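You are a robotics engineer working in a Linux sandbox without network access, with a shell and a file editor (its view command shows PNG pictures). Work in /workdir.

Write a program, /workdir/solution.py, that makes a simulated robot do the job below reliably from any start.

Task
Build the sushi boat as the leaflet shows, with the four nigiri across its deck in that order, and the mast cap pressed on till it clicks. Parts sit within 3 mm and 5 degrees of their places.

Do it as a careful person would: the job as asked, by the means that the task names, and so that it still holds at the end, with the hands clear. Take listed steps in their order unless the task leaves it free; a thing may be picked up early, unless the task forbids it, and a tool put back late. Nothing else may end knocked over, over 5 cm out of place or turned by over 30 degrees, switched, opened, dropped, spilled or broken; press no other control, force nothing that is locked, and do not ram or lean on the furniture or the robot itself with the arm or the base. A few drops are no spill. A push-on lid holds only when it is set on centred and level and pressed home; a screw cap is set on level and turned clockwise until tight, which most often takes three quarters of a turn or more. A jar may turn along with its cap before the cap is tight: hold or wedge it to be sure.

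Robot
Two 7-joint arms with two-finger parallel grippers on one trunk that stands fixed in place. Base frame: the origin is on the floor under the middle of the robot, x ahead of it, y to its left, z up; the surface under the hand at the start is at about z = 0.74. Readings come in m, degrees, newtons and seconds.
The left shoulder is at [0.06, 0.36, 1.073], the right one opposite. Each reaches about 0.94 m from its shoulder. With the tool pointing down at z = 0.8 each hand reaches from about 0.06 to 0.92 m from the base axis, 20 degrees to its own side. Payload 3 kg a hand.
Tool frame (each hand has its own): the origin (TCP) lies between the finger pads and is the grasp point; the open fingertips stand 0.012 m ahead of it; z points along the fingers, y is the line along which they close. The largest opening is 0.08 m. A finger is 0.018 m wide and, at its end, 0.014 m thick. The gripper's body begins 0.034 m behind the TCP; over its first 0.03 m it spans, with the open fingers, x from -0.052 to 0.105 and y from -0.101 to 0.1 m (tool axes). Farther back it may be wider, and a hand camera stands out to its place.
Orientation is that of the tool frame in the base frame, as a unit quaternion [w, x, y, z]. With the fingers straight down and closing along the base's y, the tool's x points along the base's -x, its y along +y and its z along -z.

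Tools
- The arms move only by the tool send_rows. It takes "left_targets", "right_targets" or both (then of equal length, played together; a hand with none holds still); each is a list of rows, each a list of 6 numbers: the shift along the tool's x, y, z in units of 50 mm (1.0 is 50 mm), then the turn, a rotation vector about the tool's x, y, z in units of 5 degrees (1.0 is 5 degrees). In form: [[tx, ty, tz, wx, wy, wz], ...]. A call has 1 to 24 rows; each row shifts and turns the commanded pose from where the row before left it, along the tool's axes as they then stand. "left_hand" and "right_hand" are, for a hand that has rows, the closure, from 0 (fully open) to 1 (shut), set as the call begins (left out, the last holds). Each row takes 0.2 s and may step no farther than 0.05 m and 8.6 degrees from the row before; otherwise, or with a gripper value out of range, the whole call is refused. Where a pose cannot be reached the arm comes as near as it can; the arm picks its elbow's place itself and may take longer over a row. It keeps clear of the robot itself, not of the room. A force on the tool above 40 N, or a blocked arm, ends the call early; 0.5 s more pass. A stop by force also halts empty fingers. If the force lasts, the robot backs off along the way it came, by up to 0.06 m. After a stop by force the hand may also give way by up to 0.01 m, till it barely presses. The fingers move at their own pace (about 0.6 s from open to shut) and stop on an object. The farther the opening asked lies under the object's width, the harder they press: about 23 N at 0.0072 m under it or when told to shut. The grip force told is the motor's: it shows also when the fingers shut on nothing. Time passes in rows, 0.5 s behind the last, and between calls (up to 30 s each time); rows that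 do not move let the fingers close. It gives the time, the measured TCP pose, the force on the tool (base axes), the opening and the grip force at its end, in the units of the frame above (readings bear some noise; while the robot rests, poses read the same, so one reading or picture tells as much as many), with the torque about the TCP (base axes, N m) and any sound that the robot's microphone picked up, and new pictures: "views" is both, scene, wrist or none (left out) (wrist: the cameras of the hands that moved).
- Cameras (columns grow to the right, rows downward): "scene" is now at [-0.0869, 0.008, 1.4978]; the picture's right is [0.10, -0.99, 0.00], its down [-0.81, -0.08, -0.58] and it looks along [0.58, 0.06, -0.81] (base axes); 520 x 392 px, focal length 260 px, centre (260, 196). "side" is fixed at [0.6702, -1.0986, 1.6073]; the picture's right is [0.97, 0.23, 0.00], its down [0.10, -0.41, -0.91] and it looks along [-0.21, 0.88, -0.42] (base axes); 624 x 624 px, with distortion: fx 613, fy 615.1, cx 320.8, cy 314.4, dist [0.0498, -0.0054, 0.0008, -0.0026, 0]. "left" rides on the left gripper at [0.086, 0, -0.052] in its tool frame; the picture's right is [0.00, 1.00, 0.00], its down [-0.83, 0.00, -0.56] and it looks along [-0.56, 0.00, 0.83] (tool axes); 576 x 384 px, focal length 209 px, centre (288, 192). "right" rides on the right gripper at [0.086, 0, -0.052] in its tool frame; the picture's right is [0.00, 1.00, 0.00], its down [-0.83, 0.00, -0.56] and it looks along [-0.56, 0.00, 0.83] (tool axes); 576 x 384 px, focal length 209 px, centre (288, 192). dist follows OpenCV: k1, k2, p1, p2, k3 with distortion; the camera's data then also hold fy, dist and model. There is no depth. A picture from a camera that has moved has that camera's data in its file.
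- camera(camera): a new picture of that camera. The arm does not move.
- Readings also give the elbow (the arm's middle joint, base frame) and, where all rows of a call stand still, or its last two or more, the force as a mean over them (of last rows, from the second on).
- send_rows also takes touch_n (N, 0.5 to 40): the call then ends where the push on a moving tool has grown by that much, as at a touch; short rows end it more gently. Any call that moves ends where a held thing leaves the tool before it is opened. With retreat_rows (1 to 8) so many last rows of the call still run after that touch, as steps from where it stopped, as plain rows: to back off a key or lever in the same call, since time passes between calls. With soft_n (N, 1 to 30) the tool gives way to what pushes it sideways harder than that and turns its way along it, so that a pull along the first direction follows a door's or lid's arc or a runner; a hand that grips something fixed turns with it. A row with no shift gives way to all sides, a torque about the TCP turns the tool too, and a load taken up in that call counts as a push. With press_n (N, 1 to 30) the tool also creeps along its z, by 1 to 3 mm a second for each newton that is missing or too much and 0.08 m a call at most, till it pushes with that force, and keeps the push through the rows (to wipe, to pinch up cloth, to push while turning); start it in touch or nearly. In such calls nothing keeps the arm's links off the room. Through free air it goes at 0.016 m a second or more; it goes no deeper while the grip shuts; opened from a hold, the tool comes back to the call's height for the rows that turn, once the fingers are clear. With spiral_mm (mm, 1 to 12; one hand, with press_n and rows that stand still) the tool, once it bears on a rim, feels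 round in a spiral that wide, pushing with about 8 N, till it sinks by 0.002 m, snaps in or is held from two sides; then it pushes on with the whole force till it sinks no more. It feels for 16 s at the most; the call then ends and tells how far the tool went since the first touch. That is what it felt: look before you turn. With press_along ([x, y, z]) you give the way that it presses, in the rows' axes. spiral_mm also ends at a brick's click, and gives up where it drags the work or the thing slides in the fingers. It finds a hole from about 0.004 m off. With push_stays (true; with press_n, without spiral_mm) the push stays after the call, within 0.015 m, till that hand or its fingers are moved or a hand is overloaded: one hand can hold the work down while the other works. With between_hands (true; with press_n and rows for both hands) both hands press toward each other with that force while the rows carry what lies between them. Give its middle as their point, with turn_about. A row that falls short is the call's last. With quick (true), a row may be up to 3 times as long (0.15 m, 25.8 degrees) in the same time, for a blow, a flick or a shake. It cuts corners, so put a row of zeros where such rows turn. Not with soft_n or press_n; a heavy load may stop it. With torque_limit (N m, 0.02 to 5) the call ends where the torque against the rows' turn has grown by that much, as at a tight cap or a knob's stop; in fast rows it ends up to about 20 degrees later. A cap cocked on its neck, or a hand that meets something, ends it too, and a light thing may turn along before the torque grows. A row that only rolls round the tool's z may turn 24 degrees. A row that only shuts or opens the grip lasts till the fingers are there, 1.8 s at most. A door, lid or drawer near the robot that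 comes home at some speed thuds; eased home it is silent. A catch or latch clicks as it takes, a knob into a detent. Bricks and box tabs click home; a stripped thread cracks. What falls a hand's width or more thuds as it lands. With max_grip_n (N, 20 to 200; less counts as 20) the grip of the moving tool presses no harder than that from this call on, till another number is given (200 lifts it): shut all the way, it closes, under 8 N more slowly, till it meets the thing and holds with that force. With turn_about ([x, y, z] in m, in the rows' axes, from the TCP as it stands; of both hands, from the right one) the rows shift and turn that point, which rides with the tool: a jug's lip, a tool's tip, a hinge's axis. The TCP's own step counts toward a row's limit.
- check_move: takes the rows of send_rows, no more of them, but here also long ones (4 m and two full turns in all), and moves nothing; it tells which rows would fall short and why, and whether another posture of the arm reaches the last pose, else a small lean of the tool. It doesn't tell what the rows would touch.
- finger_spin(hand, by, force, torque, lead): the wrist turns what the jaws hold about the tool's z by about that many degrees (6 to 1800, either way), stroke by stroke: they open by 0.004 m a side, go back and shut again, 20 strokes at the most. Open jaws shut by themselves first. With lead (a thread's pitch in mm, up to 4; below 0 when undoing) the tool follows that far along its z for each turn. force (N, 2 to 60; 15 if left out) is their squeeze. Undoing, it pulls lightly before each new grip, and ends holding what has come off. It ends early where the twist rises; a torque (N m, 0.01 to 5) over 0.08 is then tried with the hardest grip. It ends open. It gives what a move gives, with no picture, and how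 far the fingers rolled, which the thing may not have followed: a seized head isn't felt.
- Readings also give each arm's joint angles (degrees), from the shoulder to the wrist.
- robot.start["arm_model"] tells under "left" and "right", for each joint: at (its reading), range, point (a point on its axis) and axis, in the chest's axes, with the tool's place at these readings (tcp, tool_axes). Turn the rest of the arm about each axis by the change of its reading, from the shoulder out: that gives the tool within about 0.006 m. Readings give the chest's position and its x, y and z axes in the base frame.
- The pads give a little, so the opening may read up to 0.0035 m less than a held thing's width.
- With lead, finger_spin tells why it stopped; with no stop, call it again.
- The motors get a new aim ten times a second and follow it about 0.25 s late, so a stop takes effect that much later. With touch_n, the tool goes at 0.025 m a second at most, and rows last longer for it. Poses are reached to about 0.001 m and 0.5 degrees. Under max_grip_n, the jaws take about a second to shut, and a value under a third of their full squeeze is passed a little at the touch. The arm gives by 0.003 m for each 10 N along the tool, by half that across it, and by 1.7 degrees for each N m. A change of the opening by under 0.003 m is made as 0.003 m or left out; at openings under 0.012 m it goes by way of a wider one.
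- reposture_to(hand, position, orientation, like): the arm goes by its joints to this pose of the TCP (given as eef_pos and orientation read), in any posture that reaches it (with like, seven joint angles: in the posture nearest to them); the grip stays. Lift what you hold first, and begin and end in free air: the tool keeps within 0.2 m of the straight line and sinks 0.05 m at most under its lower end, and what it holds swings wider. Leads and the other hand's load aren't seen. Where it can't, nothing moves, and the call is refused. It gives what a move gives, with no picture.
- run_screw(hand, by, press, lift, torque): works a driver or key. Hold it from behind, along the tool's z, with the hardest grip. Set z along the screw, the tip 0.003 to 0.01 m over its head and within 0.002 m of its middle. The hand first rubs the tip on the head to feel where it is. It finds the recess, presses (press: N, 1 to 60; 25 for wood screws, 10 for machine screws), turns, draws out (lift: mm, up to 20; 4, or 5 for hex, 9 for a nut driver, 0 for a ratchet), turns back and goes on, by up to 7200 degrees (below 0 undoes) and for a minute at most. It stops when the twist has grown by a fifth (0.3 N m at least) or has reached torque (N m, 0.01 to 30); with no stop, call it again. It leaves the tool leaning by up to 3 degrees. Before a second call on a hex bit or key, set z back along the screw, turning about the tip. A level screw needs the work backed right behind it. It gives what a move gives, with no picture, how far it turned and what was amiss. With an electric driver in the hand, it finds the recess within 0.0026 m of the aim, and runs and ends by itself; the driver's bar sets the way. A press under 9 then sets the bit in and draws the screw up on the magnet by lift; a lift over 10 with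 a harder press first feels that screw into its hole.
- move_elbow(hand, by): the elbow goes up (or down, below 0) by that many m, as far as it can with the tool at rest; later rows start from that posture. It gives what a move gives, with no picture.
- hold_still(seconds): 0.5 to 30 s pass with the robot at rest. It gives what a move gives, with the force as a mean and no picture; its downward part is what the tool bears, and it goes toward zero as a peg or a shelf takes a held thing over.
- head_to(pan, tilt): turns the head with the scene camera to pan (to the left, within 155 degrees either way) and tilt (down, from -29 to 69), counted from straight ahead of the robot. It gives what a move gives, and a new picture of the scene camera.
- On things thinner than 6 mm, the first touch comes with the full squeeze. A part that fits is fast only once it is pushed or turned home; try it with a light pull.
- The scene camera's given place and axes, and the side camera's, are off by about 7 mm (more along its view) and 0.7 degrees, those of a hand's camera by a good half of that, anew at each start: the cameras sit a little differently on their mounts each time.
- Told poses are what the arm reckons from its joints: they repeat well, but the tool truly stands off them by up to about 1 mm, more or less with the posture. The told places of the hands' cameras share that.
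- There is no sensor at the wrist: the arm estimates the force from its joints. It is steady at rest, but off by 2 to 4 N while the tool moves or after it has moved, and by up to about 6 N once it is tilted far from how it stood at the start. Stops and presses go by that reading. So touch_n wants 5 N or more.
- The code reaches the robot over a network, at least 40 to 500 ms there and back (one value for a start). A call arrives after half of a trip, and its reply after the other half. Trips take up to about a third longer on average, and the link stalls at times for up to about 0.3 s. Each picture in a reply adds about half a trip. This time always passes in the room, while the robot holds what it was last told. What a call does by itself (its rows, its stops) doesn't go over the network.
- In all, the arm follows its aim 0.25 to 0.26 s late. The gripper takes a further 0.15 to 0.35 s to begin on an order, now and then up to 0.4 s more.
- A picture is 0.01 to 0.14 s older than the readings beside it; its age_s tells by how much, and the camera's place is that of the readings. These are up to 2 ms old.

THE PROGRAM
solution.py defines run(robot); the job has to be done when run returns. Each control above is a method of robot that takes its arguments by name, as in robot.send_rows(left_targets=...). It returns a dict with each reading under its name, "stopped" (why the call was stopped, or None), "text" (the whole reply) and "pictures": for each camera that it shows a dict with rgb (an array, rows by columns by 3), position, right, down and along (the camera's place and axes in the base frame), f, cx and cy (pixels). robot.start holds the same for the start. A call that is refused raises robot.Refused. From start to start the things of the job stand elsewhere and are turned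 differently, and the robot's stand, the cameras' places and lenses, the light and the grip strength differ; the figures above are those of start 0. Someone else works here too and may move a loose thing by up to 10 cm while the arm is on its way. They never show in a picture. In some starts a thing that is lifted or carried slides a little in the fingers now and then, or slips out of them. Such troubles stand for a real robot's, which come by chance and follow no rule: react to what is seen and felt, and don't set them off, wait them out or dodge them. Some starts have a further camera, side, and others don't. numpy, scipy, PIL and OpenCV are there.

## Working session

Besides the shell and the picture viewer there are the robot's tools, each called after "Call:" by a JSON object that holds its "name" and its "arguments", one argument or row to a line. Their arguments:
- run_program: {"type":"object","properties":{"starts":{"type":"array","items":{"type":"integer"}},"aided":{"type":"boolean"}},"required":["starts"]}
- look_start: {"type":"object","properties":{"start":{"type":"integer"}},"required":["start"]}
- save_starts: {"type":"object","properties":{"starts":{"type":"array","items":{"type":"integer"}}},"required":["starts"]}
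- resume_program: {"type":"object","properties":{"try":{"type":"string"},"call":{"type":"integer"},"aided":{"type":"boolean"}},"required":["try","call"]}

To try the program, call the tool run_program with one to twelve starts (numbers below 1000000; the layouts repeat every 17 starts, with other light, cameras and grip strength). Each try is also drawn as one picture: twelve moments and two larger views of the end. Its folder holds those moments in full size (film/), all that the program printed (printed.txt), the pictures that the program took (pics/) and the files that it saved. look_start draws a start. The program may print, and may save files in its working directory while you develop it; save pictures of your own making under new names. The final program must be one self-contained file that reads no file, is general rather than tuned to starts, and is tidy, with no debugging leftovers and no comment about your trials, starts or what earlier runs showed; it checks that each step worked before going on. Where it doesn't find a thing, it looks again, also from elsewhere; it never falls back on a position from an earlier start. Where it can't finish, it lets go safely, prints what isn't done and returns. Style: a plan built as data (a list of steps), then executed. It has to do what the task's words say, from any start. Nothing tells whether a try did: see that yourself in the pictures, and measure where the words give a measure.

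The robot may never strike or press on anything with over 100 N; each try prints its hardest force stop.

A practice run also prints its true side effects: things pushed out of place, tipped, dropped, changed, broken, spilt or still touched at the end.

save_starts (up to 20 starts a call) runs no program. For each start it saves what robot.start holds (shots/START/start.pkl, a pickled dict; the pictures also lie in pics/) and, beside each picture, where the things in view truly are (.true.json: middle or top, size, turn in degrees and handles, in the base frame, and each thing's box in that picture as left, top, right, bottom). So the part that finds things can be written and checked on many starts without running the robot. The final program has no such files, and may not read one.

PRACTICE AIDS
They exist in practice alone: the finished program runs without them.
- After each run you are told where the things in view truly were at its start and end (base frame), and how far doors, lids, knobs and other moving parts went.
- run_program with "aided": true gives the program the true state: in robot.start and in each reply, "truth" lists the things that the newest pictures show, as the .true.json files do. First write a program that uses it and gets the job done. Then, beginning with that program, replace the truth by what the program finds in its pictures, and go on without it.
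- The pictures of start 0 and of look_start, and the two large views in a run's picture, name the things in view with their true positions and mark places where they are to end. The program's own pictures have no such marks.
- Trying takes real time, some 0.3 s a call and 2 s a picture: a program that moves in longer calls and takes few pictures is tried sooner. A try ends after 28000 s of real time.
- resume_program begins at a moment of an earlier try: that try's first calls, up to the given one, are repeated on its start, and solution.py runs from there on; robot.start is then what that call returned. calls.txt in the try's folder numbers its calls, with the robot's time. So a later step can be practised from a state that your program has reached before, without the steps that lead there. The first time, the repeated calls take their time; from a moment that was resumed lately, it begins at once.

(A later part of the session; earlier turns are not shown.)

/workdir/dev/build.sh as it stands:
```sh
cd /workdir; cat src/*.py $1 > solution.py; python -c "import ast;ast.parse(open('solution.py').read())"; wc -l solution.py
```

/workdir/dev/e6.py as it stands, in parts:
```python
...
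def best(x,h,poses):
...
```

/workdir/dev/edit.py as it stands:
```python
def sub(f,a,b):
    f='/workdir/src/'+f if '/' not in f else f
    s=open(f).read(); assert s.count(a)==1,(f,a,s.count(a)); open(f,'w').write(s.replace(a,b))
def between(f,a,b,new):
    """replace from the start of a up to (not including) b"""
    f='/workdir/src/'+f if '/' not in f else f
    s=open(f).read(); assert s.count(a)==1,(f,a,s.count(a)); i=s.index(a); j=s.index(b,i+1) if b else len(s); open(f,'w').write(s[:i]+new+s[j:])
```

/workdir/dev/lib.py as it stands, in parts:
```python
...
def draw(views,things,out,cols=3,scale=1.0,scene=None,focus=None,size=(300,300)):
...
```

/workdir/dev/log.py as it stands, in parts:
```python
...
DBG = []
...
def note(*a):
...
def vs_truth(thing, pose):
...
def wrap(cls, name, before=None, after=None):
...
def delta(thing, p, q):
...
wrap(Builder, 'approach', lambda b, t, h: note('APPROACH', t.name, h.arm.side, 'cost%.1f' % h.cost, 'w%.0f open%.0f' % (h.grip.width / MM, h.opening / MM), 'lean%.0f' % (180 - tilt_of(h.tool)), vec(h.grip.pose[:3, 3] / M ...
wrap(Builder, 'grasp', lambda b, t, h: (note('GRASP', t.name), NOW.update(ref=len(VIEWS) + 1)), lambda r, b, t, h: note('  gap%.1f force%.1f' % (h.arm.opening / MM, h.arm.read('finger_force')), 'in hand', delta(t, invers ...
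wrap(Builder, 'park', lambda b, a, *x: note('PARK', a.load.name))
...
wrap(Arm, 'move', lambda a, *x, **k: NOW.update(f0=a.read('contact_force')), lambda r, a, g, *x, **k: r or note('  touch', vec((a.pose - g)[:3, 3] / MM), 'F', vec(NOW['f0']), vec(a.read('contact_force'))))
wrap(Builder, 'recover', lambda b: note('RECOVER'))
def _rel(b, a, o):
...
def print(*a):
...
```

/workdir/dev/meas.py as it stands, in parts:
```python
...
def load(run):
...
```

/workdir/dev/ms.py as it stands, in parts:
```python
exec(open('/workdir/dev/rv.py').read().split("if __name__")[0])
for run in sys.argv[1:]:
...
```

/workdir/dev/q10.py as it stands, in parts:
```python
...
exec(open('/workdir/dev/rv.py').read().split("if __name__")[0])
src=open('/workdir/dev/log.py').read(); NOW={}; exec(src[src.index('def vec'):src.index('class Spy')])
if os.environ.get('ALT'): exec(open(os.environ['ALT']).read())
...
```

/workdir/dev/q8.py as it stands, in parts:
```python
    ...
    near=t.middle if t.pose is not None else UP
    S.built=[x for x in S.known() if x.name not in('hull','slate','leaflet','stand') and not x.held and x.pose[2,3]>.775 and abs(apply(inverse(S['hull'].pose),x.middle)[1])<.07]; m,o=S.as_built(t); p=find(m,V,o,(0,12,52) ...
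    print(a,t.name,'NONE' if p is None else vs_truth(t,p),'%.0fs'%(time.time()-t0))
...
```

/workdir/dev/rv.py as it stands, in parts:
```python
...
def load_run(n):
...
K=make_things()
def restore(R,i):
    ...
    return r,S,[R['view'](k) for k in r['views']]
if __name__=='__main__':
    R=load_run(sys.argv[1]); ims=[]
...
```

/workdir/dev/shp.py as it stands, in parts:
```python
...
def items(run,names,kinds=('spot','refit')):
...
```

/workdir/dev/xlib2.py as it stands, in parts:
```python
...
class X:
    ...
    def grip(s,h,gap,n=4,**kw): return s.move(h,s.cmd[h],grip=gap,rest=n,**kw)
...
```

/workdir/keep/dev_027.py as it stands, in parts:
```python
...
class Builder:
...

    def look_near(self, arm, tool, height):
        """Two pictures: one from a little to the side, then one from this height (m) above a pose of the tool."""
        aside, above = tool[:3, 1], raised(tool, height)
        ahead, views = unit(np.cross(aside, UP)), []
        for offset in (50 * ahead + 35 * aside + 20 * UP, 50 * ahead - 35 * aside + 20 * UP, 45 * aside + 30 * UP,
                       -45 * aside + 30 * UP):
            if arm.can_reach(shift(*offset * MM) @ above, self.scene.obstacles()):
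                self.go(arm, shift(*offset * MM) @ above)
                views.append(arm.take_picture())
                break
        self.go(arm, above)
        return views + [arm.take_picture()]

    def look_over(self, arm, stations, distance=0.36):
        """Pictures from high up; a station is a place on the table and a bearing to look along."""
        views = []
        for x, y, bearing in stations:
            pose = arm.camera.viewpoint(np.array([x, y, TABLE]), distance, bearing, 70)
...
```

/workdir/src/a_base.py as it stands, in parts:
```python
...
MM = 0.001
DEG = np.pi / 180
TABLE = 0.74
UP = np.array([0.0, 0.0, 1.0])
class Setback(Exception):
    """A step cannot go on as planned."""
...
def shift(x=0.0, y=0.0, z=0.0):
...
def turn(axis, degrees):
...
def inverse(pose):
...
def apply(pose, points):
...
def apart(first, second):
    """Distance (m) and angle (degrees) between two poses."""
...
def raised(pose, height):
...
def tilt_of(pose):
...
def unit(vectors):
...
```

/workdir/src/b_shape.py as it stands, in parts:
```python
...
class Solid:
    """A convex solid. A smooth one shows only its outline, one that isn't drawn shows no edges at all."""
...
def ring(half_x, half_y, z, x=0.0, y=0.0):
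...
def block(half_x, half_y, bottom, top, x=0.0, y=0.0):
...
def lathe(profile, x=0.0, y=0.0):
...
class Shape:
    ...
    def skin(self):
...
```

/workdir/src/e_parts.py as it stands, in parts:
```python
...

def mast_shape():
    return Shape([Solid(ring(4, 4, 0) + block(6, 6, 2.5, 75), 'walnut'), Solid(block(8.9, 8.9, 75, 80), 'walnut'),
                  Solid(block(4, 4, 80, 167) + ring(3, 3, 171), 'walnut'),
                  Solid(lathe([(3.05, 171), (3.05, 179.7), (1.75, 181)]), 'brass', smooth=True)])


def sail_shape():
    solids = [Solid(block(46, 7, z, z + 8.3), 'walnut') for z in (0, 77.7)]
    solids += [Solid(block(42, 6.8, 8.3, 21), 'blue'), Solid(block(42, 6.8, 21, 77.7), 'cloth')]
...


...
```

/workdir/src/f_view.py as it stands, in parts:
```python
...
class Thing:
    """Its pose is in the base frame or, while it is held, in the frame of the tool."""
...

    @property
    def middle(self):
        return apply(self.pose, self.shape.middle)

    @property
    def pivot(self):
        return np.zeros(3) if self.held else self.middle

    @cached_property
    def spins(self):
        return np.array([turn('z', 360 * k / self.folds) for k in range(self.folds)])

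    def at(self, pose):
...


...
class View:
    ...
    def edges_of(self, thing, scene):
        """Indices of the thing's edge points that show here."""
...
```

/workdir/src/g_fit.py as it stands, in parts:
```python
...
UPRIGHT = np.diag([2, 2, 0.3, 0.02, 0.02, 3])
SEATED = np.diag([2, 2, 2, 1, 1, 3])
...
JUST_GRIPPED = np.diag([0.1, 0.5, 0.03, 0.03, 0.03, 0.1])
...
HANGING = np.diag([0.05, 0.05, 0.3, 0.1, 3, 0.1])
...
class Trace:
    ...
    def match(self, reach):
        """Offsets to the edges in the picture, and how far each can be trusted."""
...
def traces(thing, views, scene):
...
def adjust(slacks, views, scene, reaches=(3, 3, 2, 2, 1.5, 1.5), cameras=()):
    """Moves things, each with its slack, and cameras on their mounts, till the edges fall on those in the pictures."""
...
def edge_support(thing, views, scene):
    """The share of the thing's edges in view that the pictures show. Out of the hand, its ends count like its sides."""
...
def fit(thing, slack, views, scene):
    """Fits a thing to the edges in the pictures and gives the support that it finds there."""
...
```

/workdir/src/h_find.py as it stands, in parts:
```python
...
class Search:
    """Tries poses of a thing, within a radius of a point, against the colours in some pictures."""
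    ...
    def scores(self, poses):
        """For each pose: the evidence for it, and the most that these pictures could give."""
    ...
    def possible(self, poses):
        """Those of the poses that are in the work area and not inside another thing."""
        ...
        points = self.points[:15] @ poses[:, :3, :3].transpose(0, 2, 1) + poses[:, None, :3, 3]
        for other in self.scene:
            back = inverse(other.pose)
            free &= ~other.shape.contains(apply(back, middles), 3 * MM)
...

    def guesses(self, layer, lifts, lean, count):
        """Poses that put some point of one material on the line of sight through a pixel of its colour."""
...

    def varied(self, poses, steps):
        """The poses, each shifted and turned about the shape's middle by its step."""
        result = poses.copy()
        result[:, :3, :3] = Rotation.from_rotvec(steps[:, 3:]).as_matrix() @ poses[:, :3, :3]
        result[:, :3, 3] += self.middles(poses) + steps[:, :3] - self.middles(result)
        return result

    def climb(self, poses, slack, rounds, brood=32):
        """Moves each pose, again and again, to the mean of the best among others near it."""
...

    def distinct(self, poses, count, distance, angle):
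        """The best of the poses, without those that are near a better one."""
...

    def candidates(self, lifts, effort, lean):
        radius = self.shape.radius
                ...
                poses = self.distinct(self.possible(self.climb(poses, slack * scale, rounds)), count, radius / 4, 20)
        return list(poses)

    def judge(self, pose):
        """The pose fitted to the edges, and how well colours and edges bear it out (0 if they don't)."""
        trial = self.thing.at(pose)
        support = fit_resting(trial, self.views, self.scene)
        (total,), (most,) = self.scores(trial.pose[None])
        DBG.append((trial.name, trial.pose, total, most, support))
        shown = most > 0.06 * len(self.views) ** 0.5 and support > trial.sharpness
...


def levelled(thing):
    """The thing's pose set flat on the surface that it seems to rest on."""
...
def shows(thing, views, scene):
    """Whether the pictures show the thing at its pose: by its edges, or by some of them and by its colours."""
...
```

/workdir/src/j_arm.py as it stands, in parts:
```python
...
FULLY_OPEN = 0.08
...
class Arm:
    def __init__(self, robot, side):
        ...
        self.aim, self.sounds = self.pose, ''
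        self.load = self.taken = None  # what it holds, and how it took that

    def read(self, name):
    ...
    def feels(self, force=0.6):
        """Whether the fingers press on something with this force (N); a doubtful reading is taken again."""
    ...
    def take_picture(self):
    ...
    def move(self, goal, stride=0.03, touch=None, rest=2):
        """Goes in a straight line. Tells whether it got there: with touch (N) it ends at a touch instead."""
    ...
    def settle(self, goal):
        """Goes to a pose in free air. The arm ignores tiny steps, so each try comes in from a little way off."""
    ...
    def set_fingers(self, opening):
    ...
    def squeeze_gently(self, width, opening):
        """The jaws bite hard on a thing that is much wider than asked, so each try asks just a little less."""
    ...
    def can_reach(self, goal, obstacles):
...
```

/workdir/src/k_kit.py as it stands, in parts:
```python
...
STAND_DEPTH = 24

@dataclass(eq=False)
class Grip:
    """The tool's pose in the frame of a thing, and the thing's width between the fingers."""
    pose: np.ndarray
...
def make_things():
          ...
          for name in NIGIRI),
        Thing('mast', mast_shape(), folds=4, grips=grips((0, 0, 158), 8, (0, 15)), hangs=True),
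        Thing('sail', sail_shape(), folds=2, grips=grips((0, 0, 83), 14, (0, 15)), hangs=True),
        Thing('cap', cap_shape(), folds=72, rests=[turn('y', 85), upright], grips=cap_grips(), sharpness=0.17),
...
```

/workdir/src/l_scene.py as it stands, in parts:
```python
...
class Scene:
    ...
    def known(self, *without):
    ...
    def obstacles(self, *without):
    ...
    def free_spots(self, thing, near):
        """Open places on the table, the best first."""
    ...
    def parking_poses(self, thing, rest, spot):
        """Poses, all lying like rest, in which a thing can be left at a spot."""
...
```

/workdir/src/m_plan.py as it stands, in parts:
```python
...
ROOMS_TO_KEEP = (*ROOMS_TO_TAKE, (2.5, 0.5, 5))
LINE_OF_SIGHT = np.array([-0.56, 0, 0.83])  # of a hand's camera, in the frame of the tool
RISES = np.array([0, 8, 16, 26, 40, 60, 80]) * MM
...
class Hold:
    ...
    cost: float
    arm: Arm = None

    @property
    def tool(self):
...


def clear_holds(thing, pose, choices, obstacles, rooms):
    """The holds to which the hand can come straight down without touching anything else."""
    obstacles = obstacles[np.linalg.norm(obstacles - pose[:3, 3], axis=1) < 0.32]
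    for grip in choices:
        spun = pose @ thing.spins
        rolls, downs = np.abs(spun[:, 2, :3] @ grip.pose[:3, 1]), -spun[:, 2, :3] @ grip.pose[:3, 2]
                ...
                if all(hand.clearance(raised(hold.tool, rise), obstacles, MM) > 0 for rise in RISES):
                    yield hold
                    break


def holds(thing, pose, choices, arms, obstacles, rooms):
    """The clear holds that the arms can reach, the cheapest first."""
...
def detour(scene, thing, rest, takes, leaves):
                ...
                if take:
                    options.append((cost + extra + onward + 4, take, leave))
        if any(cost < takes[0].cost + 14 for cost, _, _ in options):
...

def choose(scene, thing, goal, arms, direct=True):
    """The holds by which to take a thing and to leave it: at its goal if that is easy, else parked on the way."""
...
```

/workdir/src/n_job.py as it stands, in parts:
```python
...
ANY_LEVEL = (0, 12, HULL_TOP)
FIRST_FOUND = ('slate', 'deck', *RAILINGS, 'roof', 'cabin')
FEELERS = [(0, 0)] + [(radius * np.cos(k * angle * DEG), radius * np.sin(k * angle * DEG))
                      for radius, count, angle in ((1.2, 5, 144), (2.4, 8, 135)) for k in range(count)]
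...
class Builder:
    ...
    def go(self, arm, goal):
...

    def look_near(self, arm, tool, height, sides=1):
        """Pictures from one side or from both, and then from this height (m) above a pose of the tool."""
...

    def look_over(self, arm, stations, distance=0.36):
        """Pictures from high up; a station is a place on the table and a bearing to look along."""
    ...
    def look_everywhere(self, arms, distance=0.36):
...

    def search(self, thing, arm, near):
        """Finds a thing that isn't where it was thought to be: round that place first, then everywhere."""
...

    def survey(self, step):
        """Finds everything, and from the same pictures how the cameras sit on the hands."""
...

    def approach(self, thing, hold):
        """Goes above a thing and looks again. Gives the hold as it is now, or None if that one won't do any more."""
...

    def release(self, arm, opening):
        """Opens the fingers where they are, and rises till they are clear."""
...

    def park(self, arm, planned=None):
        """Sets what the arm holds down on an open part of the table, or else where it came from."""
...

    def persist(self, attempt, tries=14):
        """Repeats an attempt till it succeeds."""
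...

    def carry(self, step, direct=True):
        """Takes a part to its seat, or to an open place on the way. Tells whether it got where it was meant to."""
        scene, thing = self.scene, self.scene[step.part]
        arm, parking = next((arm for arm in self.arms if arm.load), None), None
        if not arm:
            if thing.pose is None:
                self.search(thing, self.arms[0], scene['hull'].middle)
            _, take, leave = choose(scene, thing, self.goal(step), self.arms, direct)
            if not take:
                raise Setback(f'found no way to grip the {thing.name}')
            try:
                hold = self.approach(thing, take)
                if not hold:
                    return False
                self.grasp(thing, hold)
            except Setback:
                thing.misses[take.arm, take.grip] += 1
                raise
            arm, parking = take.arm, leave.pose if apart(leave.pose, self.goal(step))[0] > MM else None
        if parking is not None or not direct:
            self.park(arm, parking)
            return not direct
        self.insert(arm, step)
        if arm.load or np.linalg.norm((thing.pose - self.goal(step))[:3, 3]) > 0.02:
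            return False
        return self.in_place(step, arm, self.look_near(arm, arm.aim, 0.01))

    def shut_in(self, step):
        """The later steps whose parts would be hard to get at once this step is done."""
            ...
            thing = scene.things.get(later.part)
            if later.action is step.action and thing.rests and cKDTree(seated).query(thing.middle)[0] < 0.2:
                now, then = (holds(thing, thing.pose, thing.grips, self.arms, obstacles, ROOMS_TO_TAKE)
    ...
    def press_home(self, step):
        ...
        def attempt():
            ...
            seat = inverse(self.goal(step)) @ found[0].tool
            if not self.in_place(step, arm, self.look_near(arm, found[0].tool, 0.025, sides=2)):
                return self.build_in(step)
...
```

```bash
cd /workdir && export OMP_NUM_THREADS=1 OPENBLAS_NUM_THREADS=1 && python - <<'E'
exec(open('dev/edit.py').read())
# kit
sub('k_kit.py',"""        Thing('mast', mast_shape(), folds=4, grips=grips((0, 0, 158), 8, (0, 15)), hangs=True),""",
"""        Thing('mast', mast_shape(), folds=4, rests=[turn('y', 88)], hangs=True,
              grips=grips((0, 0, 158), 8, (0, 15)) + grips((0, 0, 110), 8, (60, 75, 90), short=4.5, cost=7)),""")
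sub('k_kit.py',"folds=2, grips=grips((0, 0, 83), 14, (0, 15)), hangs=True),","folds=2, hangs=True, grips=grips((0, 0, 83), 14, (0, 15))),")
sub('f_view.py',"    @cached_property\n    def spins","""    @property
    def stands(self):
        \"\"\"Whether it is upright, as it can be only in a hole or on a peg.\"\"\"
        return self.hangs and tilt_of(self.pose) < 10

    @cached_property
    def spins""")
sub('j_arm.py',"self.load = self.taken = None  # what it holds, and how it took that","self.load = self.taken = self.leave = None  # what it holds, how it took that and how it is to leave it")
# planner
sub('m_plan.py',"LINE_OF_SIGHT = np.array([-0.56, 0, 0.83])  # of a hand's camera, in the frame of the tool","CAMERA_PLACE, LINE_OF_SIGHT = np.array([(0.086, 0, -0.052), (-0.56, 0, 0.83)])  # in the frame of the tool")
sub('m_plan.py',"    arm: Arm = None\n","    arm: Arm = None\n    parking: bool = False\n")
sub('m_plan.py',"""    obstacles = obstacles[np.linalg.norm(obstacles - pose[:3, 3], axis=1) < 0.32]
""","""    obstacles = obstacles[np.linalg.norm(obstacles - pose[:3, 3], axis=1) < 0.32]
    tree = cKDTree(obstacles)
""")
sub('m_plan.py',"""                    yield hold
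                    break""","""                    sight = np.linspace(apply(raised(hold.tool, 0.04), CAMERA_PLACE), hold.tool[:3, 3], 20)[:-3]
                    yield replace(hold, cost=hold.cost + 3 * (tree.query(sight)[0].min() < 5 * MM))
                    break""")
sub('m_plan.py',"options.append((cost + extra + onward + 4, take, leave))","options.append((cost + extra + onward + 4, take, replace(leave, parking=True)))")
# finding
sub('h_find.py',"""        for other in self.scene:
            back""","""        free &= points[:, :, 2].min(axis=1) > TABLE - 6 * MM
        for other in self.scene:
            back""")
sub('h_find.py',"""        DBG.append((trial.name""","""        if self.thing.pose is not None and support > 0.5 and np.less(apart(trial.pose, self.thing.pose), (0.004, 5)).all():
            total = max(total, 0.2 * most)
        DBG.append((trial.name""")
sub('h_find.py','''and how well colours and edges bear it out (0 if they don't)."""''','''and how well colours and edges bear it out (0 if they don't).

        Where the thing was last seen, its edges are enough: glare or shade may hide its colours.
        """''')
# job
between('n_job.py',"FEELERS = ","\n\n@dataclass","FEELERS = [(0, 0), (0, 0)] + [(1.3 * np.cos(angle), 1.3 * np.sin(angle)) for angle in np.arange(5) * 144 * DEG]\n")
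between('n_job.py',"    def look_near","    def look_over",'''    def look_near(self, arm, tool, height):
        """Pictures from both sides, and then from this height (m) above a pose of the tool."""
        aside, above = tool[:3, 1], raised(tool, height)
        back, views = unit(np.cross(aside, UP)), []
        level = max(0, -tool[:3, 2] @ back) ** 2
        for side in (1, -1):
            offsets = ((50 + 35 * level) * back + 35 * side * aside + (20 - 45 * level) * UP,
                       90 * level * back + 45 * side * aside + 30 * UP)
            poses = (shift(*offset * MM) @ above for offset in offsets)
            pose = next((pose for pose in poses if arm.can_reach(pose, self.scene.obstacles())), None)
            if pose is not None:
                self.go(arm, pose)
                views.append(arm.take_picture())
        self.go(arm, above)
        return views + [arm.take_picture()]

''')
between('n_job.py',"    def search","    def survey",'''    def locate(self, thing, views, near=UP, radius=np.inf):
        """Like spot, for a thing that has been seen before and may since have come to lie anywhere."""
        if thing.stands and self.refit(thing, UPRIGHT, views) and self.shows(thing, *views):
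            return True
        return self.spot(thing, views, ANY_LEVEL, near, radius)

    def search(self, thing, arm, near):
        """Finds a thing that isn't where it was thought to be: round that place first, then everywhere."""
        views = self.look_over(arm, [(*near[:2], bearing) for bearing in (0, 90, -90, 180)])
        if not self.locate(thing, views, near, 0.2):
            views += self.look_everywhere([arm] if arm.load else self.arms)
            if not self.locate(thing, views):
                raise Setback(f'cannot find the {thing.name}')

''')
between('n_job.py',"    def approach","    def release",'''    def gone(self, thing, view):
        """Whether the picture shows the place of a thing without it."""
        in_view, unhidden = (len(view.edges_of(thing, others)) for others in ([], self.scene.known()))
        return unhidden > in_view / 2 and not self.shows(thing, view)

    def approach(self, thing, hold):
        """Goes above a thing and looks again. Gives the hold as it is now, or None if that one won't do any more."""
        arm, before = hold.arm, thing.middle
        arm.set_fingers(FULLY_OPEN)
        views = self.look_near(arm, hold.tool, 0.05)
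        if not self.locate(thing, views, before, 0.14) or self.gone(thing, views[-1]):
            self.search(thing, arm, before)
            return None
        again = holds(thing, thing.pose, [hold.grip], [arm], self.scene.obstacles(thing), ROOMS_TO_KEEP)
        return next((new for new in again if np.less(apart(new.tool, hold.tool), (0.02, 20)).all()), None)

    def grasp(self, thing, hold, depth):
        """Takes hold of a thing and lifts it clear of the depth (mm) that it is sunk in or on something."""
        arm, width = hold.arm, hold.grip.width
        arm.set_fingers(hold.opening)
        top = apply(thing.pose, thing.shape.corners)[:, 2].max()
        arm.settle(raised(hold.tool, np.clip(top + 0.017 - hold.tool[2, 3], 0.02, 0.04)))
        if self.gone(thing, arm.take_picture()):
            raise Setback(f'the {thing.name} is no longer there')
        if not arm.move(hold.tool, 0.004, touch=6) and apart(arm.pose, hold.tool)[0] > 2 * MM:
            raise Setback(f'a finger met something at the {thing.name}')
        if thing.soft:
            arm.squeeze_gently(width, hold.opening)
        else:
            arm.set_fingers(0)
        if not (arm.feels() and 0.5 * width < arm.opening < width + 5 * MM):
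            arm.set_fingers(hold.opening)
            raise Setback(f'missed the {thing.name}')
        arm.load, arm.taken, thing.held = thing, hold, True
        thing.pose = shift(*(inverse(arm.pose) @ hold.tool)[:3, 3] * [1, 0, 1]) @ inverse(hold.grip.pose)
        adjust({thing: JUST_GRIPPED}, [arm.take_picture()], self.scene.known())
        arm.move(raised(arm.aim, (depth + 25) * MM), 0.005)
        self.refit_load(arm, arm.take_picture())

    def lower(self, arm, pose, depth=0, push=6):
        """Sets the load down at a pose, the last mm of depth in or on its seat, or else lifts it off again."""
        thing = arm.load
        home = pose @ inverse(thing.pose)
        arm.settle(raised(home, (depth + 4) * MM))
        for force in (push, 2 * push)[:1 if thing.name == 'cap' else 2]:
            arm.move(raised(home, 0 if thing.soft else -(4 + 0.6 * force) * MM), 0.002, touch=force)
            if not depth:
                return True
            self.refit_load(arm, arm.take_picture())
            proud = (arm.pose @ thing.pose - pose)[2, 3] / MM
            if -4 < proud < 2:
                return True
            if not 0 < proud < depth - 2:
                break
        arm.move(raised(arm.aim, (depth + 10 - proud) * MM), 0.005, rest=0)
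        return False

''')
between('n_job.py',"    def park","    def persist",'''    def park(self, arm):
        """Sets what the arm holds down on an open part of the table, or else where it came from."""
        thing, scene = arm.load, self.scene
        found = self.held_holds(arm, arm.leave.pose) if arm.leave.parking else []
        for rest, spot in itertools.product(() if thing.hangs else thing.rests, scene.free_spots(thing, arm.aim[:3, 3])):
            found = found or [replace(hold, cost=hold.cost + extra) for pose in scene.parking_poses(thing, rest, spot)
                              for leaning, extra in tipped(thing, pose) for hold in self.held_holds(arm, leaning)]
        hold = min(found, key=cost_of, default=arm.taken)
        depth = STAND_DEPTH * thing.at(hold.pose).stands
        self.go(arm, raised(hold.pose, (depth + 25) * MM) @ inverse(thing.pose))
        self.refit_load(arm, arm.take_picture())
        if not self.lower(arm, hold.pose, depth):
            raise Setback(f'cannot put the {thing.name} back')
        self.release(arm, hold.opening + 6 * MM)
        thing.pose = hold.pose if depth else levelled(thing)

    def line_up(self, arm, step, spin):
        """Brings the held part, turned by spin, just over its seat, and corrects both poses on the way down."""
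        thing = arm.load

        def hovering(height):
            return raised(self.goal(step) @ spin, (step.depth + height) * MM) @ inverse(thing.pose)

        views = self.look_near(arm, hovering(0), 0.025)
        for height in (14, 7, None):
            self.refit_load(arm, views[-1])
            if thing.hangs:
                fit(thing, HANGING, views, self.scene.known())
            self.refit_base(arm, step, views)
            if height:
                arm.settle(hovering(height))
                views.append(arm.take_picture())

    def insert(self, arm, step):
        """Pushes the held part home. Where it meets the rim of its seat, it is tried again a little to the side."""
        thing = arm.load
        for x, y in FEELERS:
            found = self.held_holds(arm, self.goal(step))
            if not found:
                break
            spin = inverse(self.goal(step)) @ found[0].pose
            self.line_up(arm, step, spin)
            if self.lower(arm, shift(x * MM, y * MM) @ self.goal(step) @ spin, step.depth, step.push):
                return self.release(arm, found[0].opening)
        if not (found and thing.hangs):
            self.park(arm)
        raise Setback(f'the {thing.name} did not go home')

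    def in_place(self, step, arm, views):
        """Whether the pictures show the part on its seat; if they don't, it counts as loose again."""
        scene, thing = self.scene, self.scene[step.part]
        self.refit_base(arm, step, views)
        before, goal = thing.pose, self.goal(step)
        thing.pose = goal
        shown = self.refit(thing, UPRIGHT if thing.soft else SEATED, views) and self.shows(thing, *views)
        error = (thing.middle - apply(goal, thing.shape.middle)) / MM
        angle = min(apart(thing.pose @ spin, goal)[1] for spin in thing.spins)
        good = shown and np.linalg.norm(error[:2]) < 2.3 and -5 < error[2] < 3 and (angle < 4 or thing.folds > 4)
        scene.built = [part for part in scene.built if part is not thing] + [thing] * bool(good)
        thing.pose = goal if good else before
        return good

    def recover(self):
        """Backs off after a setback, and finds what has fallen from the fingers."""
        for arm in self.arms:
            fallen = arm.load if arm.load and not arm.feels() else None
            if fallen:
                place = apply(arm.pose, fallen.middle)
                arm.load, fallen.held = None, False
                fallen.pose = min(arm.taken.pose, arm.leave.pose, key=lambda pose: np.linalg.norm(pose[:3, 3] - place))
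                arm.set_fingers(arm.taken.opening)
            if arm.aim[2, 3] < 1.0 or fallen:
                arm.move(raised(arm.aim, 0.03), 0.01, touch=10)
            if fallen:
                self.search(fallen, arm, place)

''')
between('n_job.py',"    def carry","    def shut_in",'''    def carry(self, step, direct=True):
        """Takes a part to its seat, or to an open place on the way. Tells whether it got where it was meant to."""
        thing = self.scene[step.part]
        arm = next((arm for arm in self.arms if arm.load), None)
        if not arm:
            _, take, leave = choose(self.scene, thing, self.goal(step), self.arms, direct)
            if not take:
                self.search(thing, self.arms[int(thing.middle[1] < 0)], thing.middle)
                raise Setback(f'found no way to grip the {thing.name}')
            arm, arm.leave = take.arm, leave
            thing.misses[arm, take.grip] += 1
            hold = self.approach(thing, take)
            seated = np.linalg.norm((thing.pose - self.goal(step))[:3, 3]) < 0.012
            if seated and self.in_place(step, arm, self.look_near(arm, arm.aim, 0)):
                return True
            if not hold:
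                return False
            self.grasp(thing, hold, step.depth if seated else STAND_DEPTH * thing.stands)
            thing.misses[arm, take.grip] -= 1
        if arm.leave.parking:
            self.park(arm)
            return not direct
        self.insert(arm, step)
        return self.in_place(step, arm, self.look_near(arm, arm.aim, 0.01))

''')
sub('n_job.py',"later.action is step.action and thing.rests and","later.action is step.action and not thing.hangs and")
sub('n_job.py',"0.025, sides=2)):","0.025)):")
s=open('dev/log.py').read()
s=s.replace("lambda b, t, h: (note('GRASP', t.name)","lambda b, t, h, d: (note('GRASP', t.name)").replace("lambda r, b, t, h: note('  gap","lambda r, b, t, h, d: note('  gap")
s=s.replace("wrap(Builder, 'recover'","wrap(Builder, 'line_up', after=lambda r, b, a, s, sp: a.load.hangs and note('  lined up', delta(a.load, inverse(a.taken.grip.pose), a.load.pose), vs_truth(a.load, a.pose @ a.load.pose)))\nwrap(Builder, 'recover'")
open('dev/log.py','w').write(s)
E
grep -n "spot mast" runs/028_start9/log.txt | head -3
```

```text
354:1487.2  #179 spot mast 4 views NOT FOUND
355:1574.5  #180 spot mast 16 views NOT FOUND
361:1624.5  #182 spot mast 3 views NOT FOUND
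```

```bash
cd /workdir && export OMP_NUM_THREADS=1 OPENBLAS_NUM_THREADS=1 && grep -c "def line_up" src/n_job.py && grep -n "parking" src/*.py | cut -c1-120 && python dev/q8.py 28_9 179 180 | cut -c1-150
```

```text
1
src/l_scene.py:54:    def parking_poses(self, thing, rest, spot):
src/m_plan.py:22:    parking: bool = False
src/m_plan.py:88:        for pose in scene.parking_poses(thing, rest, spot):
src/m_plan.py:94:                    options.append((cost + extra + onward + 4, take, replace(leave, parking=True)))
src/n_job.py:231:        found = self.held_holds(arm, arm.leave.pose) if arm.leave.parking else []
src/n_job.py:233:            found = found or [replace(hold, cost=hold.cost + extra) for pose in scene.parking_poses(thi
src/n_job.py:338:        if arm.leave.parking:
179 mast NONE 12s
    err[-59.1 162.2 69.2] yaw0.4 tilt56/88 0.07/0.08 0.30
    err[-135.4 156.2 72.3] yaw40.9 tilt56/88 0.07/0.11 0.28
    err[-135.1 158.4 69.8] yaw42.9 tilt52/88 0.10/0.11 0.23
    err[-49.2 167.3 52.1] yaw-42.4 tilt88/88 0.04/0.04 0.27
    err[-54.0 78.2 62.4] yaw-21.2 tilt73/88 0.04/0.04 0.24
180 mast NONE 34s
    err[-121.0 152.6 53.1] yaw17.8 tilt80/88 0.29/0.36 0.24
    err[-83.5 148.4 52.0] yaw-42.7 tilt79/88 0.17/0.29 0.28
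    err[-69.8 150.8 52.5] yaw-15.7 tilt80/88 0.18/0.24 0.26
    err[-69.1 155.7 51.7] yaw14.1 tilt80/88 0.15/0.17 0.25
    err[-119.2 148.0 49.9] yaw4.2 tilt78/88 0.09/0.12 0.32
```

```bash
cd /workdir && export OMP_NUM_THREADS=1 OPENBLAS_NUM_THREADS=1 && grep -n -A8 "def probes" src/b_shape.py && python - <<'E'
exec(open('dev/edit.py').read())
between('e_parts.py',"def mast_shape","def sail_shape",'''def mast_shape():
    """Its wood is given no colour, as that is too like the table's."""
    return Shape([Solid(ring(4, 4, 0) + block(6, 6, 2.5, 75)), Solid(block(8.9, 8.9, 75, 80)),
                  Solid(block(4, 4, 80, 167) + ring(3, 3, 171)),
                  Solid(lathe([(3.05, 171), (3.05, 179.7), (1.75, 181)]), 'brass', smooth=True)])


''')
sub('h_find.py',"""        return list(poses)
""","""        return [self.swept(pose) for pose in poses[:3]] if self.thing.name == 'mast' else list(poses)
""")
sub('h_find.py',"""    def candidates(""",'''    def swept(self, pose):
        """The pose turned about the thing's one spot of colour, to where its edges show best."""
        spot = apply(pose, self.points.mean(axis=0))
        flat = levelled(self.thing.at(pose))
        flat = shift(*(spot - apply(flat, self.points.mean(axis=0)))[:2]) @ flat
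        poses = [shift(*spot) @ turn('z', angle) @ shift(*-spot) @ flat for angle in range(0, 360, 2)]
        return max(poses, key=lambda pose: edge_support(self.thing.at(pose), self.views, self.scene))

    def candidates(''')
E
python dev/q8.py 28_9 179 180 | cut -c1-150
```

```text
142:    def probes(self):
143-        """Indices of a few hundred points of the skin whose colours stand out from the table."""
144-        index = np.flatnonzero(~np.isin(self.skin.colours, ['', 'walnut', 'cloth']))
145-        return np.random.default_rng(0).permutation(index)[:240]
146-
147-    def depth(self, points):
148-        """How far points are outside the shape (a lower bound), negative inside."""
149-        batches = np.array_split(points.reshape(-1, 3), points.size // 12000 + 1)
150-        heights = (batch @ self.planes[:, :3].T + self.planes[:, 3] for batch in batches)
179 mast NONE 28s
    err[-152.8 235.0 46.8] yaw14.3 tilt85/88 0.10/0.09 0.28
    err[-35.7 207.1 51.0] yaw-28.4 tilt88/88 0.04/0.04 0.35
    err[-88.8 211.0 51.6] yaw10.6 tilt88/88 0.01/0.02 0.22
    err[-119.2 134.7 43.2] yaw-42.1 tilt82/88 0.00/0.01 0.34
    err[-117.5 111.1 51.0] yaw7.0 tilt83/88 0.00/0.00 0.35
180 mast NONE 98s
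    err[-74.3 141.2 47.0] yaw-23.4 tilt82/88 0.25/0.26 0.30
    err[-75.9 142.3 51.4] yaw-42.8 tilt88/88 0.18/0.18 0.26
    err[-72.8 174.2 51.5] yaw-7.4 tilt88/88 0.14/0.17 0.27
    err[-75.9 142.8 51.3] yaw-42.7 tilt88/88 0.11/0.12 0.28
    err[-75.1 141.4 50.6] yaw-8.8 tilt80/88 0.08/0.09 0.27
```

```bash
cd /workdir && export OMP_NUM_THREADS=1 OPENBLAS_NUM_THREADS=1 && python - <<'E'
exec(open('dev/edit.py').read())
old=open('keep/src_028/e_parts.py').read(); between('e_parts.py',"def mast_shape","def sail_shape",old[old.index('def mast_shape'):old.index('def sail_shape')])
exec(open('/workdir/dev/rv.py').read().split("if __name__")[0])
R=load_run('28_9'); r,S,V=restore(R,179); t=S['mast']; print(r['args'])
s=Search(t,V,S.known(t))
best=[]
for yaw in range(0,360,4):
    p=turn('z',yaw)@turn('y',88); p=shift(*(np.array([.605,-.175,.75])-apply(p,t.shape.middle)))@p
    best.append((edge_support(t.at(p),V,S.known(t)),yaw,p))
sup,yaw,p=max(best,key=lambda x:x[0]); print(sup,yaw,s.judge(p)[1],DBG[-1][2:],t.at(DBG[-1][1]).middle,apply(DBG[-1][1],[0,0,.176]))
print(s.scores(np.array([DBG[-1][1]])))
t.pose=DBG[-1][1]; ims=[]
for v,m in zip(V,s.maps):
    ims+=[np.hstack([draw([v],[t],None,1,1,S.known()),cv2.cvtColor((127*(m[0]+1)).astype('u1')[::-1,::-1],cv2.COLOR_GRAY2BGR)])]
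cv2.imwrite('v/d.png',np.vstack(ims[:3]))
E
```

```text
((0, 12, 52), array([ 0.5 , -0.14,  0.87]), 0.2)
0.2686115831892305 36 0.10984362027735929 (np.float64(0.4036491634026754), np.float64(1.002819451722226), np.float64(0.3694448833427352)) [ 0.6  -0.17  0.75] [ 0.67 -0.12  0.75]
(array([0.4]), array([1.]))
```

View /workdir/v/d.png

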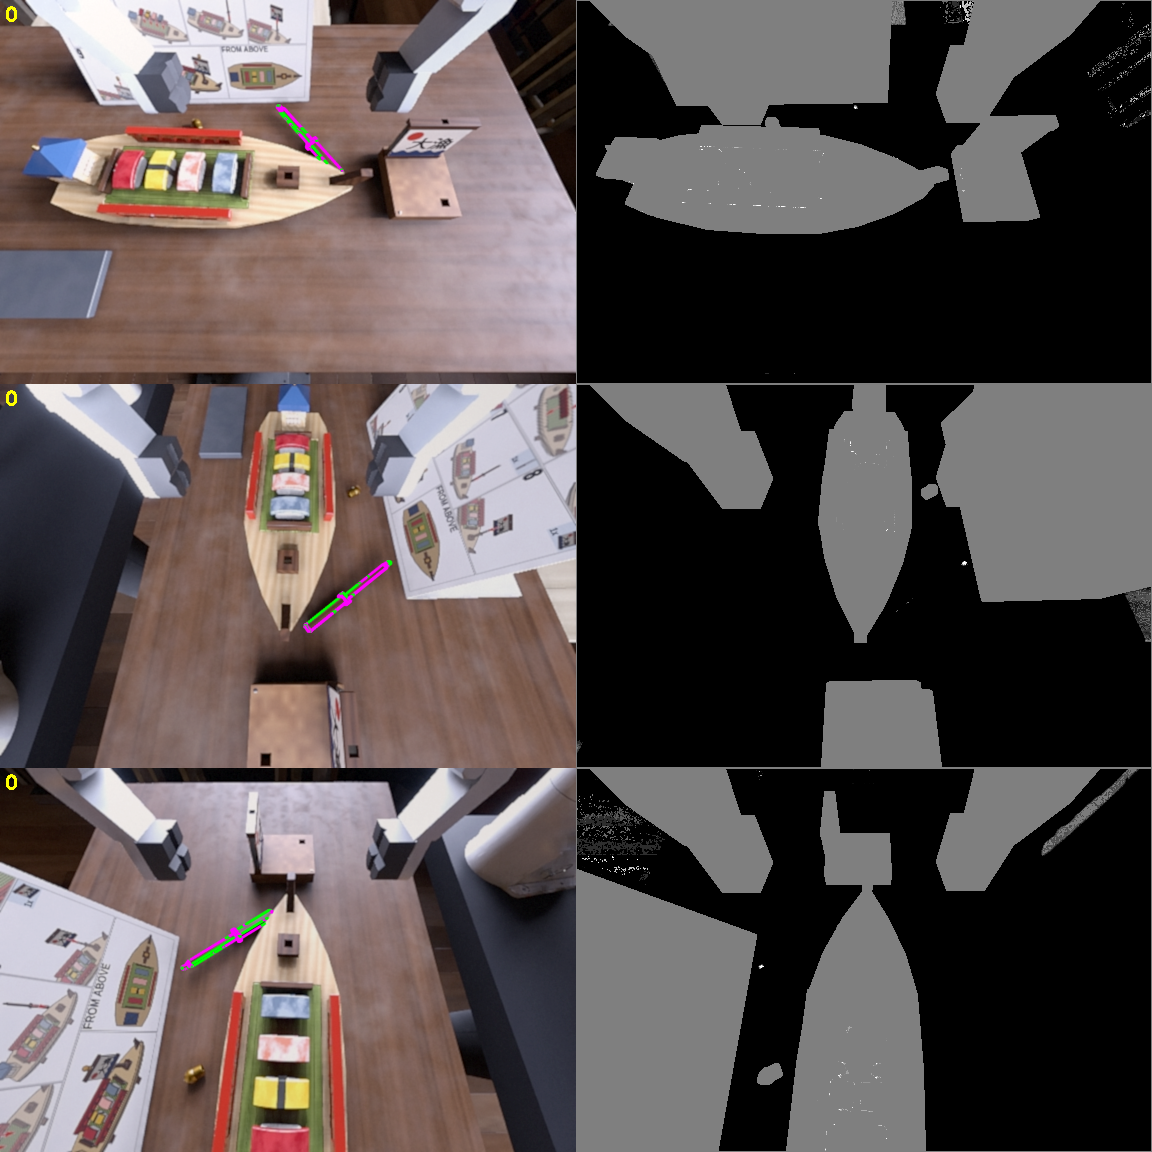

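```bash
cd /workdir && export OMP_NUM_THREADS=1 OPENBLAS_NUM_THREADS=1 && python - <<'E'
exec(open('dev/edit.py').read())
between('h_find.py',"    def varied","    def climb",'''    def varied(self, poses, steps):
        """The poses, each shifted and turned about the middle of the thing's colours by its step."""
        result = poses.copy()
        result[:, :3, :3] = Rotation.from_rotvec(steps[:, 3:]).as_matrix() @ poses[:, :3, :3]
        result[:, :3, 3] += steps[:, :3] + (poses - result)[:, :3, :3] @ self.points.mean(axis=0)
        return result

''')
between('h_find.py',"    def swept","    def judge",'''    def swept(self, pose):
        """The pose laid flat and turned about the thing's one spot of colour, to where its edges show best."""
        flat = levelled(self.thing.at(pose))
        flat[:2, 3] += ((pose - flat) @ np.r_[self.points.mean(axis=0), 1])[:2]
        poses = self.varied(np.tile(flat, (180, 1, 1)), np.outer(np.arange(0, 360, 2) * DEG, np.eye(6)[5]))
        return max(poses, key=lambda pose: edge_support(self.thing.at(pose), self.views, self.scene))

    def candidates(self, lifts, effort, lean):
        radius = np.linalg.norm(np.ptp(self.points, axis=0)) / 2
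        step = np.clip(radius / MM / 12, min(4, radius / MM / 4), None)
        slack = np.array([step, step, min(step, 3), 8, 8, 15] if self.thing.rests else [step, step, 0, 0, 0, 8])
        counts = 10 * effort * np.bincount(self.layers)
        poses = np.vstack([self.guesses(layer, lifts, lean, count) for layer, count in enumerate(counts)])
        poses = self.distinct(poses, 24 * effort, radius / 2, 30)
        for rounds, count, scale in ((5, 6 * effort, 1), (14, 4 * effort, 0.6)):
            if len(poses):
                poses = self.distinct(self.possible(self.climb(poses, slack * scale, rounds)), count, radius / 4, 20)
        return [self.swept(pose) for pose in poses[:2]] if self.thing.name == 'mast' else list(poses)

''')
exec(open('/workdir/dev/rv.py').read().split("if __name__")[0])
for n,t in K.items():
    if n in('stand',): continue
    p=t.shape.skin.points[t.shape.probes]; print(n,len(p),'%.0f %.0f'%(t.shape.radius/MM,np.linalg.norm(np.ptp(p,axis=0))/2/MM),end='; ')
E
python dev/q8.py 28_9 179 180 | cut -c1-150
```

```text
hull 240 236 233; leaflet 240 267 267; slate 240 124 124; deck 240 115 115; railing 240 88 88; other railing 240 88 88; cabin 240 39 39; roof 240 42 42; tuna 240 33 35; omelette 240 33 35; prawn 240 33 35; mackerel 240 33 35; mast 75 91 7; sail 240 63 53; cap 240 16 19; 179 mast NONE 16s
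    err[112.2 127.1 39.5] yaw18.9 tilt88/88 0.01/0.29 0.22
    err[102.2 139.7 24.2] yaw-38.1 tilt88/88 0.00/0.00 0.36
    err[112.9 134.4 23.1] yaw-12.7 tilt83/88 0.00/0.00 0.24
    err[-103.1 32.5 119.5] yaw-37.0 tilt6/88 -0.18/0.22 0.23
    err[-103.1 32.5 119.5] yaw-37.0 tilt6/88 -0.18/0.22 0.23
180 mast NONE 64s
    err[-54.1 143.6 55.8] yaw-17.1 tilt89/88 0.17/0.16 0.25
    err[-129.2 152.7 48.7] yaw-35.1 tilt82/88 0.13/0.17 0.24
    err[-121.7 147.8 47.2] yaw28.5 tilt87/88 0.10/0.12 0.26
    err[-122.8 141.8 53.1] yaw25.0 tilt77/88 0.04/0.04 0.29
    err[-74.2 141.1 51.9] yaw14.8 tilt80/88 0.04/0.08 0.29
```

```bash
cd /workdir && export OMP_NUM_THREADS=1 OPENBLAS_NUM_THREADS=1 && cat > dev/ms4.py <<'E'
exec(open('/workdir/dev/rv.py').read().split("if __name__")[0])
R=load_run('28_9'); r,S,V=restore(R,179); t=S['mast']
s=Search(t,V,S.known(t),np.array([.5,-.14,.87]),.2); pin=np.array([.672,-.122,.751])
d=lambda P:np.linalg.norm(P[:,:3,:3]@s.points.mean(axis=0)+P[:,:3,3]-pin,axis=1)/MM
for m in s.maps:
    l=cv2.connectedComponents((cv2.blur(m[0],(3,3))>.3).astype('u1'))[1]; print(l.max(),(l>0).sum(),end='; ')
P=s.guesses(0,(0,12,52),0,1500); print(len(P),(d(P)<15).sum(),np.sort(d(P))[:8],s.scores(P[np.argsort(d(P))[:8]])[0])
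Q=s.distinct(P,48,.0035,30); print(d(Q),s.scores(Q)[0])
E
python dev/ms4.py
```

```text
6 43; 1 7; 4 17; 8 119; 1500 483 [1.52 1.52 1.54 1.54 1.57 1.58 1.69 1.69] [0.23 0.31 0.28 0.24 0.23 0.2  0.18 0.25]
[  2.34   1.73   1.52   2.63   1.75   1.54   2.05   2.74   2.15   2.03   2.46   2.51   1.69   1.83   2.85   1.91   1.52   1.57   2.42   2.85   2.74   1.69   3.66   2.17   4.02   2.5    3.14  54.04
   3.48   2.55 300.5    2.39 199.4  256.15   2.25 297.65  54.15  54.2  301.08 300.98   3.41 199.59  54.04  54.13  53.88 174.35 298.9  299.47] [0.33 0.33 0.31 0.3  0.3  0.28 0.27 0.27 0.26 0.26 0.26 0.25 0.25 0.25 0.25 0.24 0.23 0.23 0.22 0.22 0.2  0.18 0.16 0.16 0.15 0.15 0.15 0.15 0.14 0.13 0.13 0.12 0.12 0.11 0.11 0.11 0.11 0.11 0.11
 0.1  0.1  0.1  0.1  0.1  0.1  0.1  0.09 0.09]
```

```bash
cd /workdir && export OMP_NUM_THREADS=1 OPENBLAS_NUM_THREADS=1 && python - <<'E'
exec(open('dev/edit.py').read())
sub('h_find.py',"""        return max(poses, key=lambda pose: edge_support(self.thing.at(pose), self.views, self.scene))
""","""        return max(self.possible(poses), default=pose, key=lambda pose: sum(
            trace.match(3)[1].sum() for trace in traces(self.thing.at(pose), self.views, self.scene)))
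""")
E
python dev/q8.py 28_9 179 180 | cut -c1-150; grep -n "spot mast" runs/028_start9/log.txt | cut -c1-50 | head -8
```

```text
179 mast NONE 8s
    err[-5.7 4.5 38.8] yaw3.4 tilt75/88 -0.20/0.28 0.16
    err[-4.3 5.6 36.5] yaw3.3 tilt75/88 -0.21/0.28 0.16
    err[-6.2 7.0 17.6] yaw-20.3 tilt93/88 -0.30/0.91 0.15
    err[-103.1 32.5 119.5] yaw-37.0 tilt6/88 -0.18/0.22 0.23
    err[-103.1 32.5 119.5] yaw-37.0 tilt6/88 -0.18/0.22 0.23
180 mast NONE 17s
    err[-130.4 152.3 50.4] yaw41.7 tilt84/88 0.17/0.25 0.26
    err[-45.3 149.6 47.0] yaw41.1 tilt88/88 0.10/0.12 0.25
    err[-63.7 149.7 51.6] yaw-18.7 tilt88/88 0.05/0.07 0.25
    err[-116.6 172.1 51.3] yaw21.8 tilt88/88 0.04/0.05 0.25
    err[-37.9 148.8 50.9] yaw-36.4 tilt88/88 0.02/0.01 0.26
354:1487.2  #179 spot mast 4 views NOT FOUND
355:1574.5  #180 spot mast 16 views NOT FOUND
361:1624.5  #182 spot mast 3 views NOT FOUND
362:1707.2  #183 spot mast 15 views NOT FOUND
368:1759.0  #185 spot mast 3 views NOT FOUND
369:1839.9  #186 spot mast 15 views NOT FOUND
375:1885.5  #188 spot mast 3 views NOT FOUND
376:1967.7  #189 spot mast 15 views NOT FOUND
```

```bash
cd /workdir && export OMP_NUM_THREADS=1 OPENBLAS_NUM_THREADS=1 && python - <<'E'
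exec(open('dev/edit.py').read())
between('h_find.py',"    def swept","        return max(self.possible",'''    def swept(self, pose):
        """The pose laid flat and turned about the thing's one spot of colour, to where its edges show best."""
        spot = self.points.mean(axis=0)
        poses = np.array([shift(*apply(pose, spot)) @ turn('z', angle) @ self.thing.rests[0] @ shift(*-spot)
                          for angle in range(0, 360, 2)])
''')
s=open('dev/q8.py').read().replace(".14 if t.pose is not None else np.inf",".2 if t.pose is not None and len(V)<5 else np.inf")
open('dev/q8.py','w').write(s)
E
python dev/q8.py 28_9 179 180 183 | cut -c1-150
```

```text
179 mast err[-1.1 0.6 -0.5] yaw-1.8 tilt88/88 4s
    err[-1.1 0.6 -0.5] yaw-1.8 tilt88/88 0.44/1.00 0.37
    err[-1.1 0.7 -0.5] yaw-1.5 tilt88/88 0.40/1.00 0.38
    err[-103.1 32.5 119.5] yaw-37.0 tilt6/88 -0.18/0.22 0.23
180 mast NONE 42s
    err[-149.4 142.6 37.3] yaw-33.8 tilt89/88 0.14/0.15 0.44
    err[-73.7 147.4 57.1] yaw43.2 tilt89/88 0.18/0.18 0.27
    err[-61.3 147.4 58.8] yaw-10.5 tilt86/88 0.14/0.16 0.27
    err[-61.0 139.4 58.4] yaw4.4 tilt85/88 0.06/0.10 0.27
    err[-32.2 204.8 25.4] yaw-35.0 tilt88/88 0.03/0.06 0.16
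183 mast NONE 36s
    err[-65.1 109.3 51.4] yaw-26.5 tilt88/88 0.27/0.41 0.25
    err[-62.4 109.7 48.7] yaw28.8 tilt86/88 0.15/0.27 0.23
    err[-61.2 108.0 47.2] yaw39.3 tilt84/88 0.15/0.25 0.23
    err[-57.2 109.6 55.4] yaw37.9 tilt84/88 0.12/0.20 0.23
    err[-33.0 203.4 25.0] yaw-34.8 tilt88/88 0.05/0.07 0.16
```

```bash
cd /workdir && export OMP_NUM_THREADS=1 OPENBLAS_NUM_THREADS=1 && python - <<'E'
exec(open('dev/edit.py').read())
sub('k_kit.py',"rests=[turn('y', 88)], hangs=True,","rests=[turn('y', 88)], hangs=True, sharpness=0.3,")
E
cat dev/all8.sh; (python dev/q9.py 25_10 26_4 27_10 27_13 28_0 28_7 > /tmp/a.txt 2>&1) & (python dev/q9.py 25_8 26_6 27_5 27_6 28_13 28_5 > /tmp/b.txt 2>&1); wait; cat /tmp/a.txt /tmp/b.txt
```

```text
export OMP_NUM_THREADS=1 OPENBLAS_NUM_THREADS=1; (python dev/t8.py 0 1 2 3 4 5 6 7 8 9 10 11 12 > /tmp/a.txt &  python dev/t8.py 13 14 15 16 17 21 22 23 25 27 29 30 > /tmp/b.txt; wait); cat /tmp/a.txt /tmp/b.txt | cut -c1-330
25_10 11 looks 14s
26_4 26 looks 32s
27_10 15 looks 17s
27_13 9 looks 11s
28_0 37 railing err[-0.4 -0.4 -5.8] yaw-0.2 tilt0/4
28_0 3 looks 4s
28_7 145 cap err[-1.0 -0.1 -6.8] yaw12.9 tilt82/85
28_7 152 cap err[-7.3 6.3 -5.5] yaw8.4 tilt71/85
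28_7 153 cap err[-7.3 3.8 -4.4] yaw-1.0 tilt74/85
28_7 24 looks 29s
25_8 41 deck err[-1.2 -1.1 12.1] yaw-0.5 tilt0/0
25_8 143 mackerel err[-0.5 -1.1 -0.1] yaw-0.4 tilt9/0
25_8 15 looks 17s
26_6 155 cap err[-2.6 0.8 -3.9] yaw-37.0 tilt73/85
26_6 22 looks 25s
27_5 11 looks 14s
27_6 146 cap err[-0.5 -0.2 0.8] yaw15.2 tilt79/86
27_6 16 looks 19s
28_13 29 looks 43s
28_5 11 looks 14s
```

```bash
cd /workdir && export OMP_NUM_THREADS=1 OPENBLAS_NUM_THREADS=1 && bash dev/build.sh dev/log.py && cp solution.py keep/dev_029.py && python -m pyflakes solution.py 2>&1 | head; (nohup bash dev/all8.sh > /tmp/all8.txt 2>&1 &); echo started
```

```text
2051 solution.py
python3.13: No module named pyflakes
started
```

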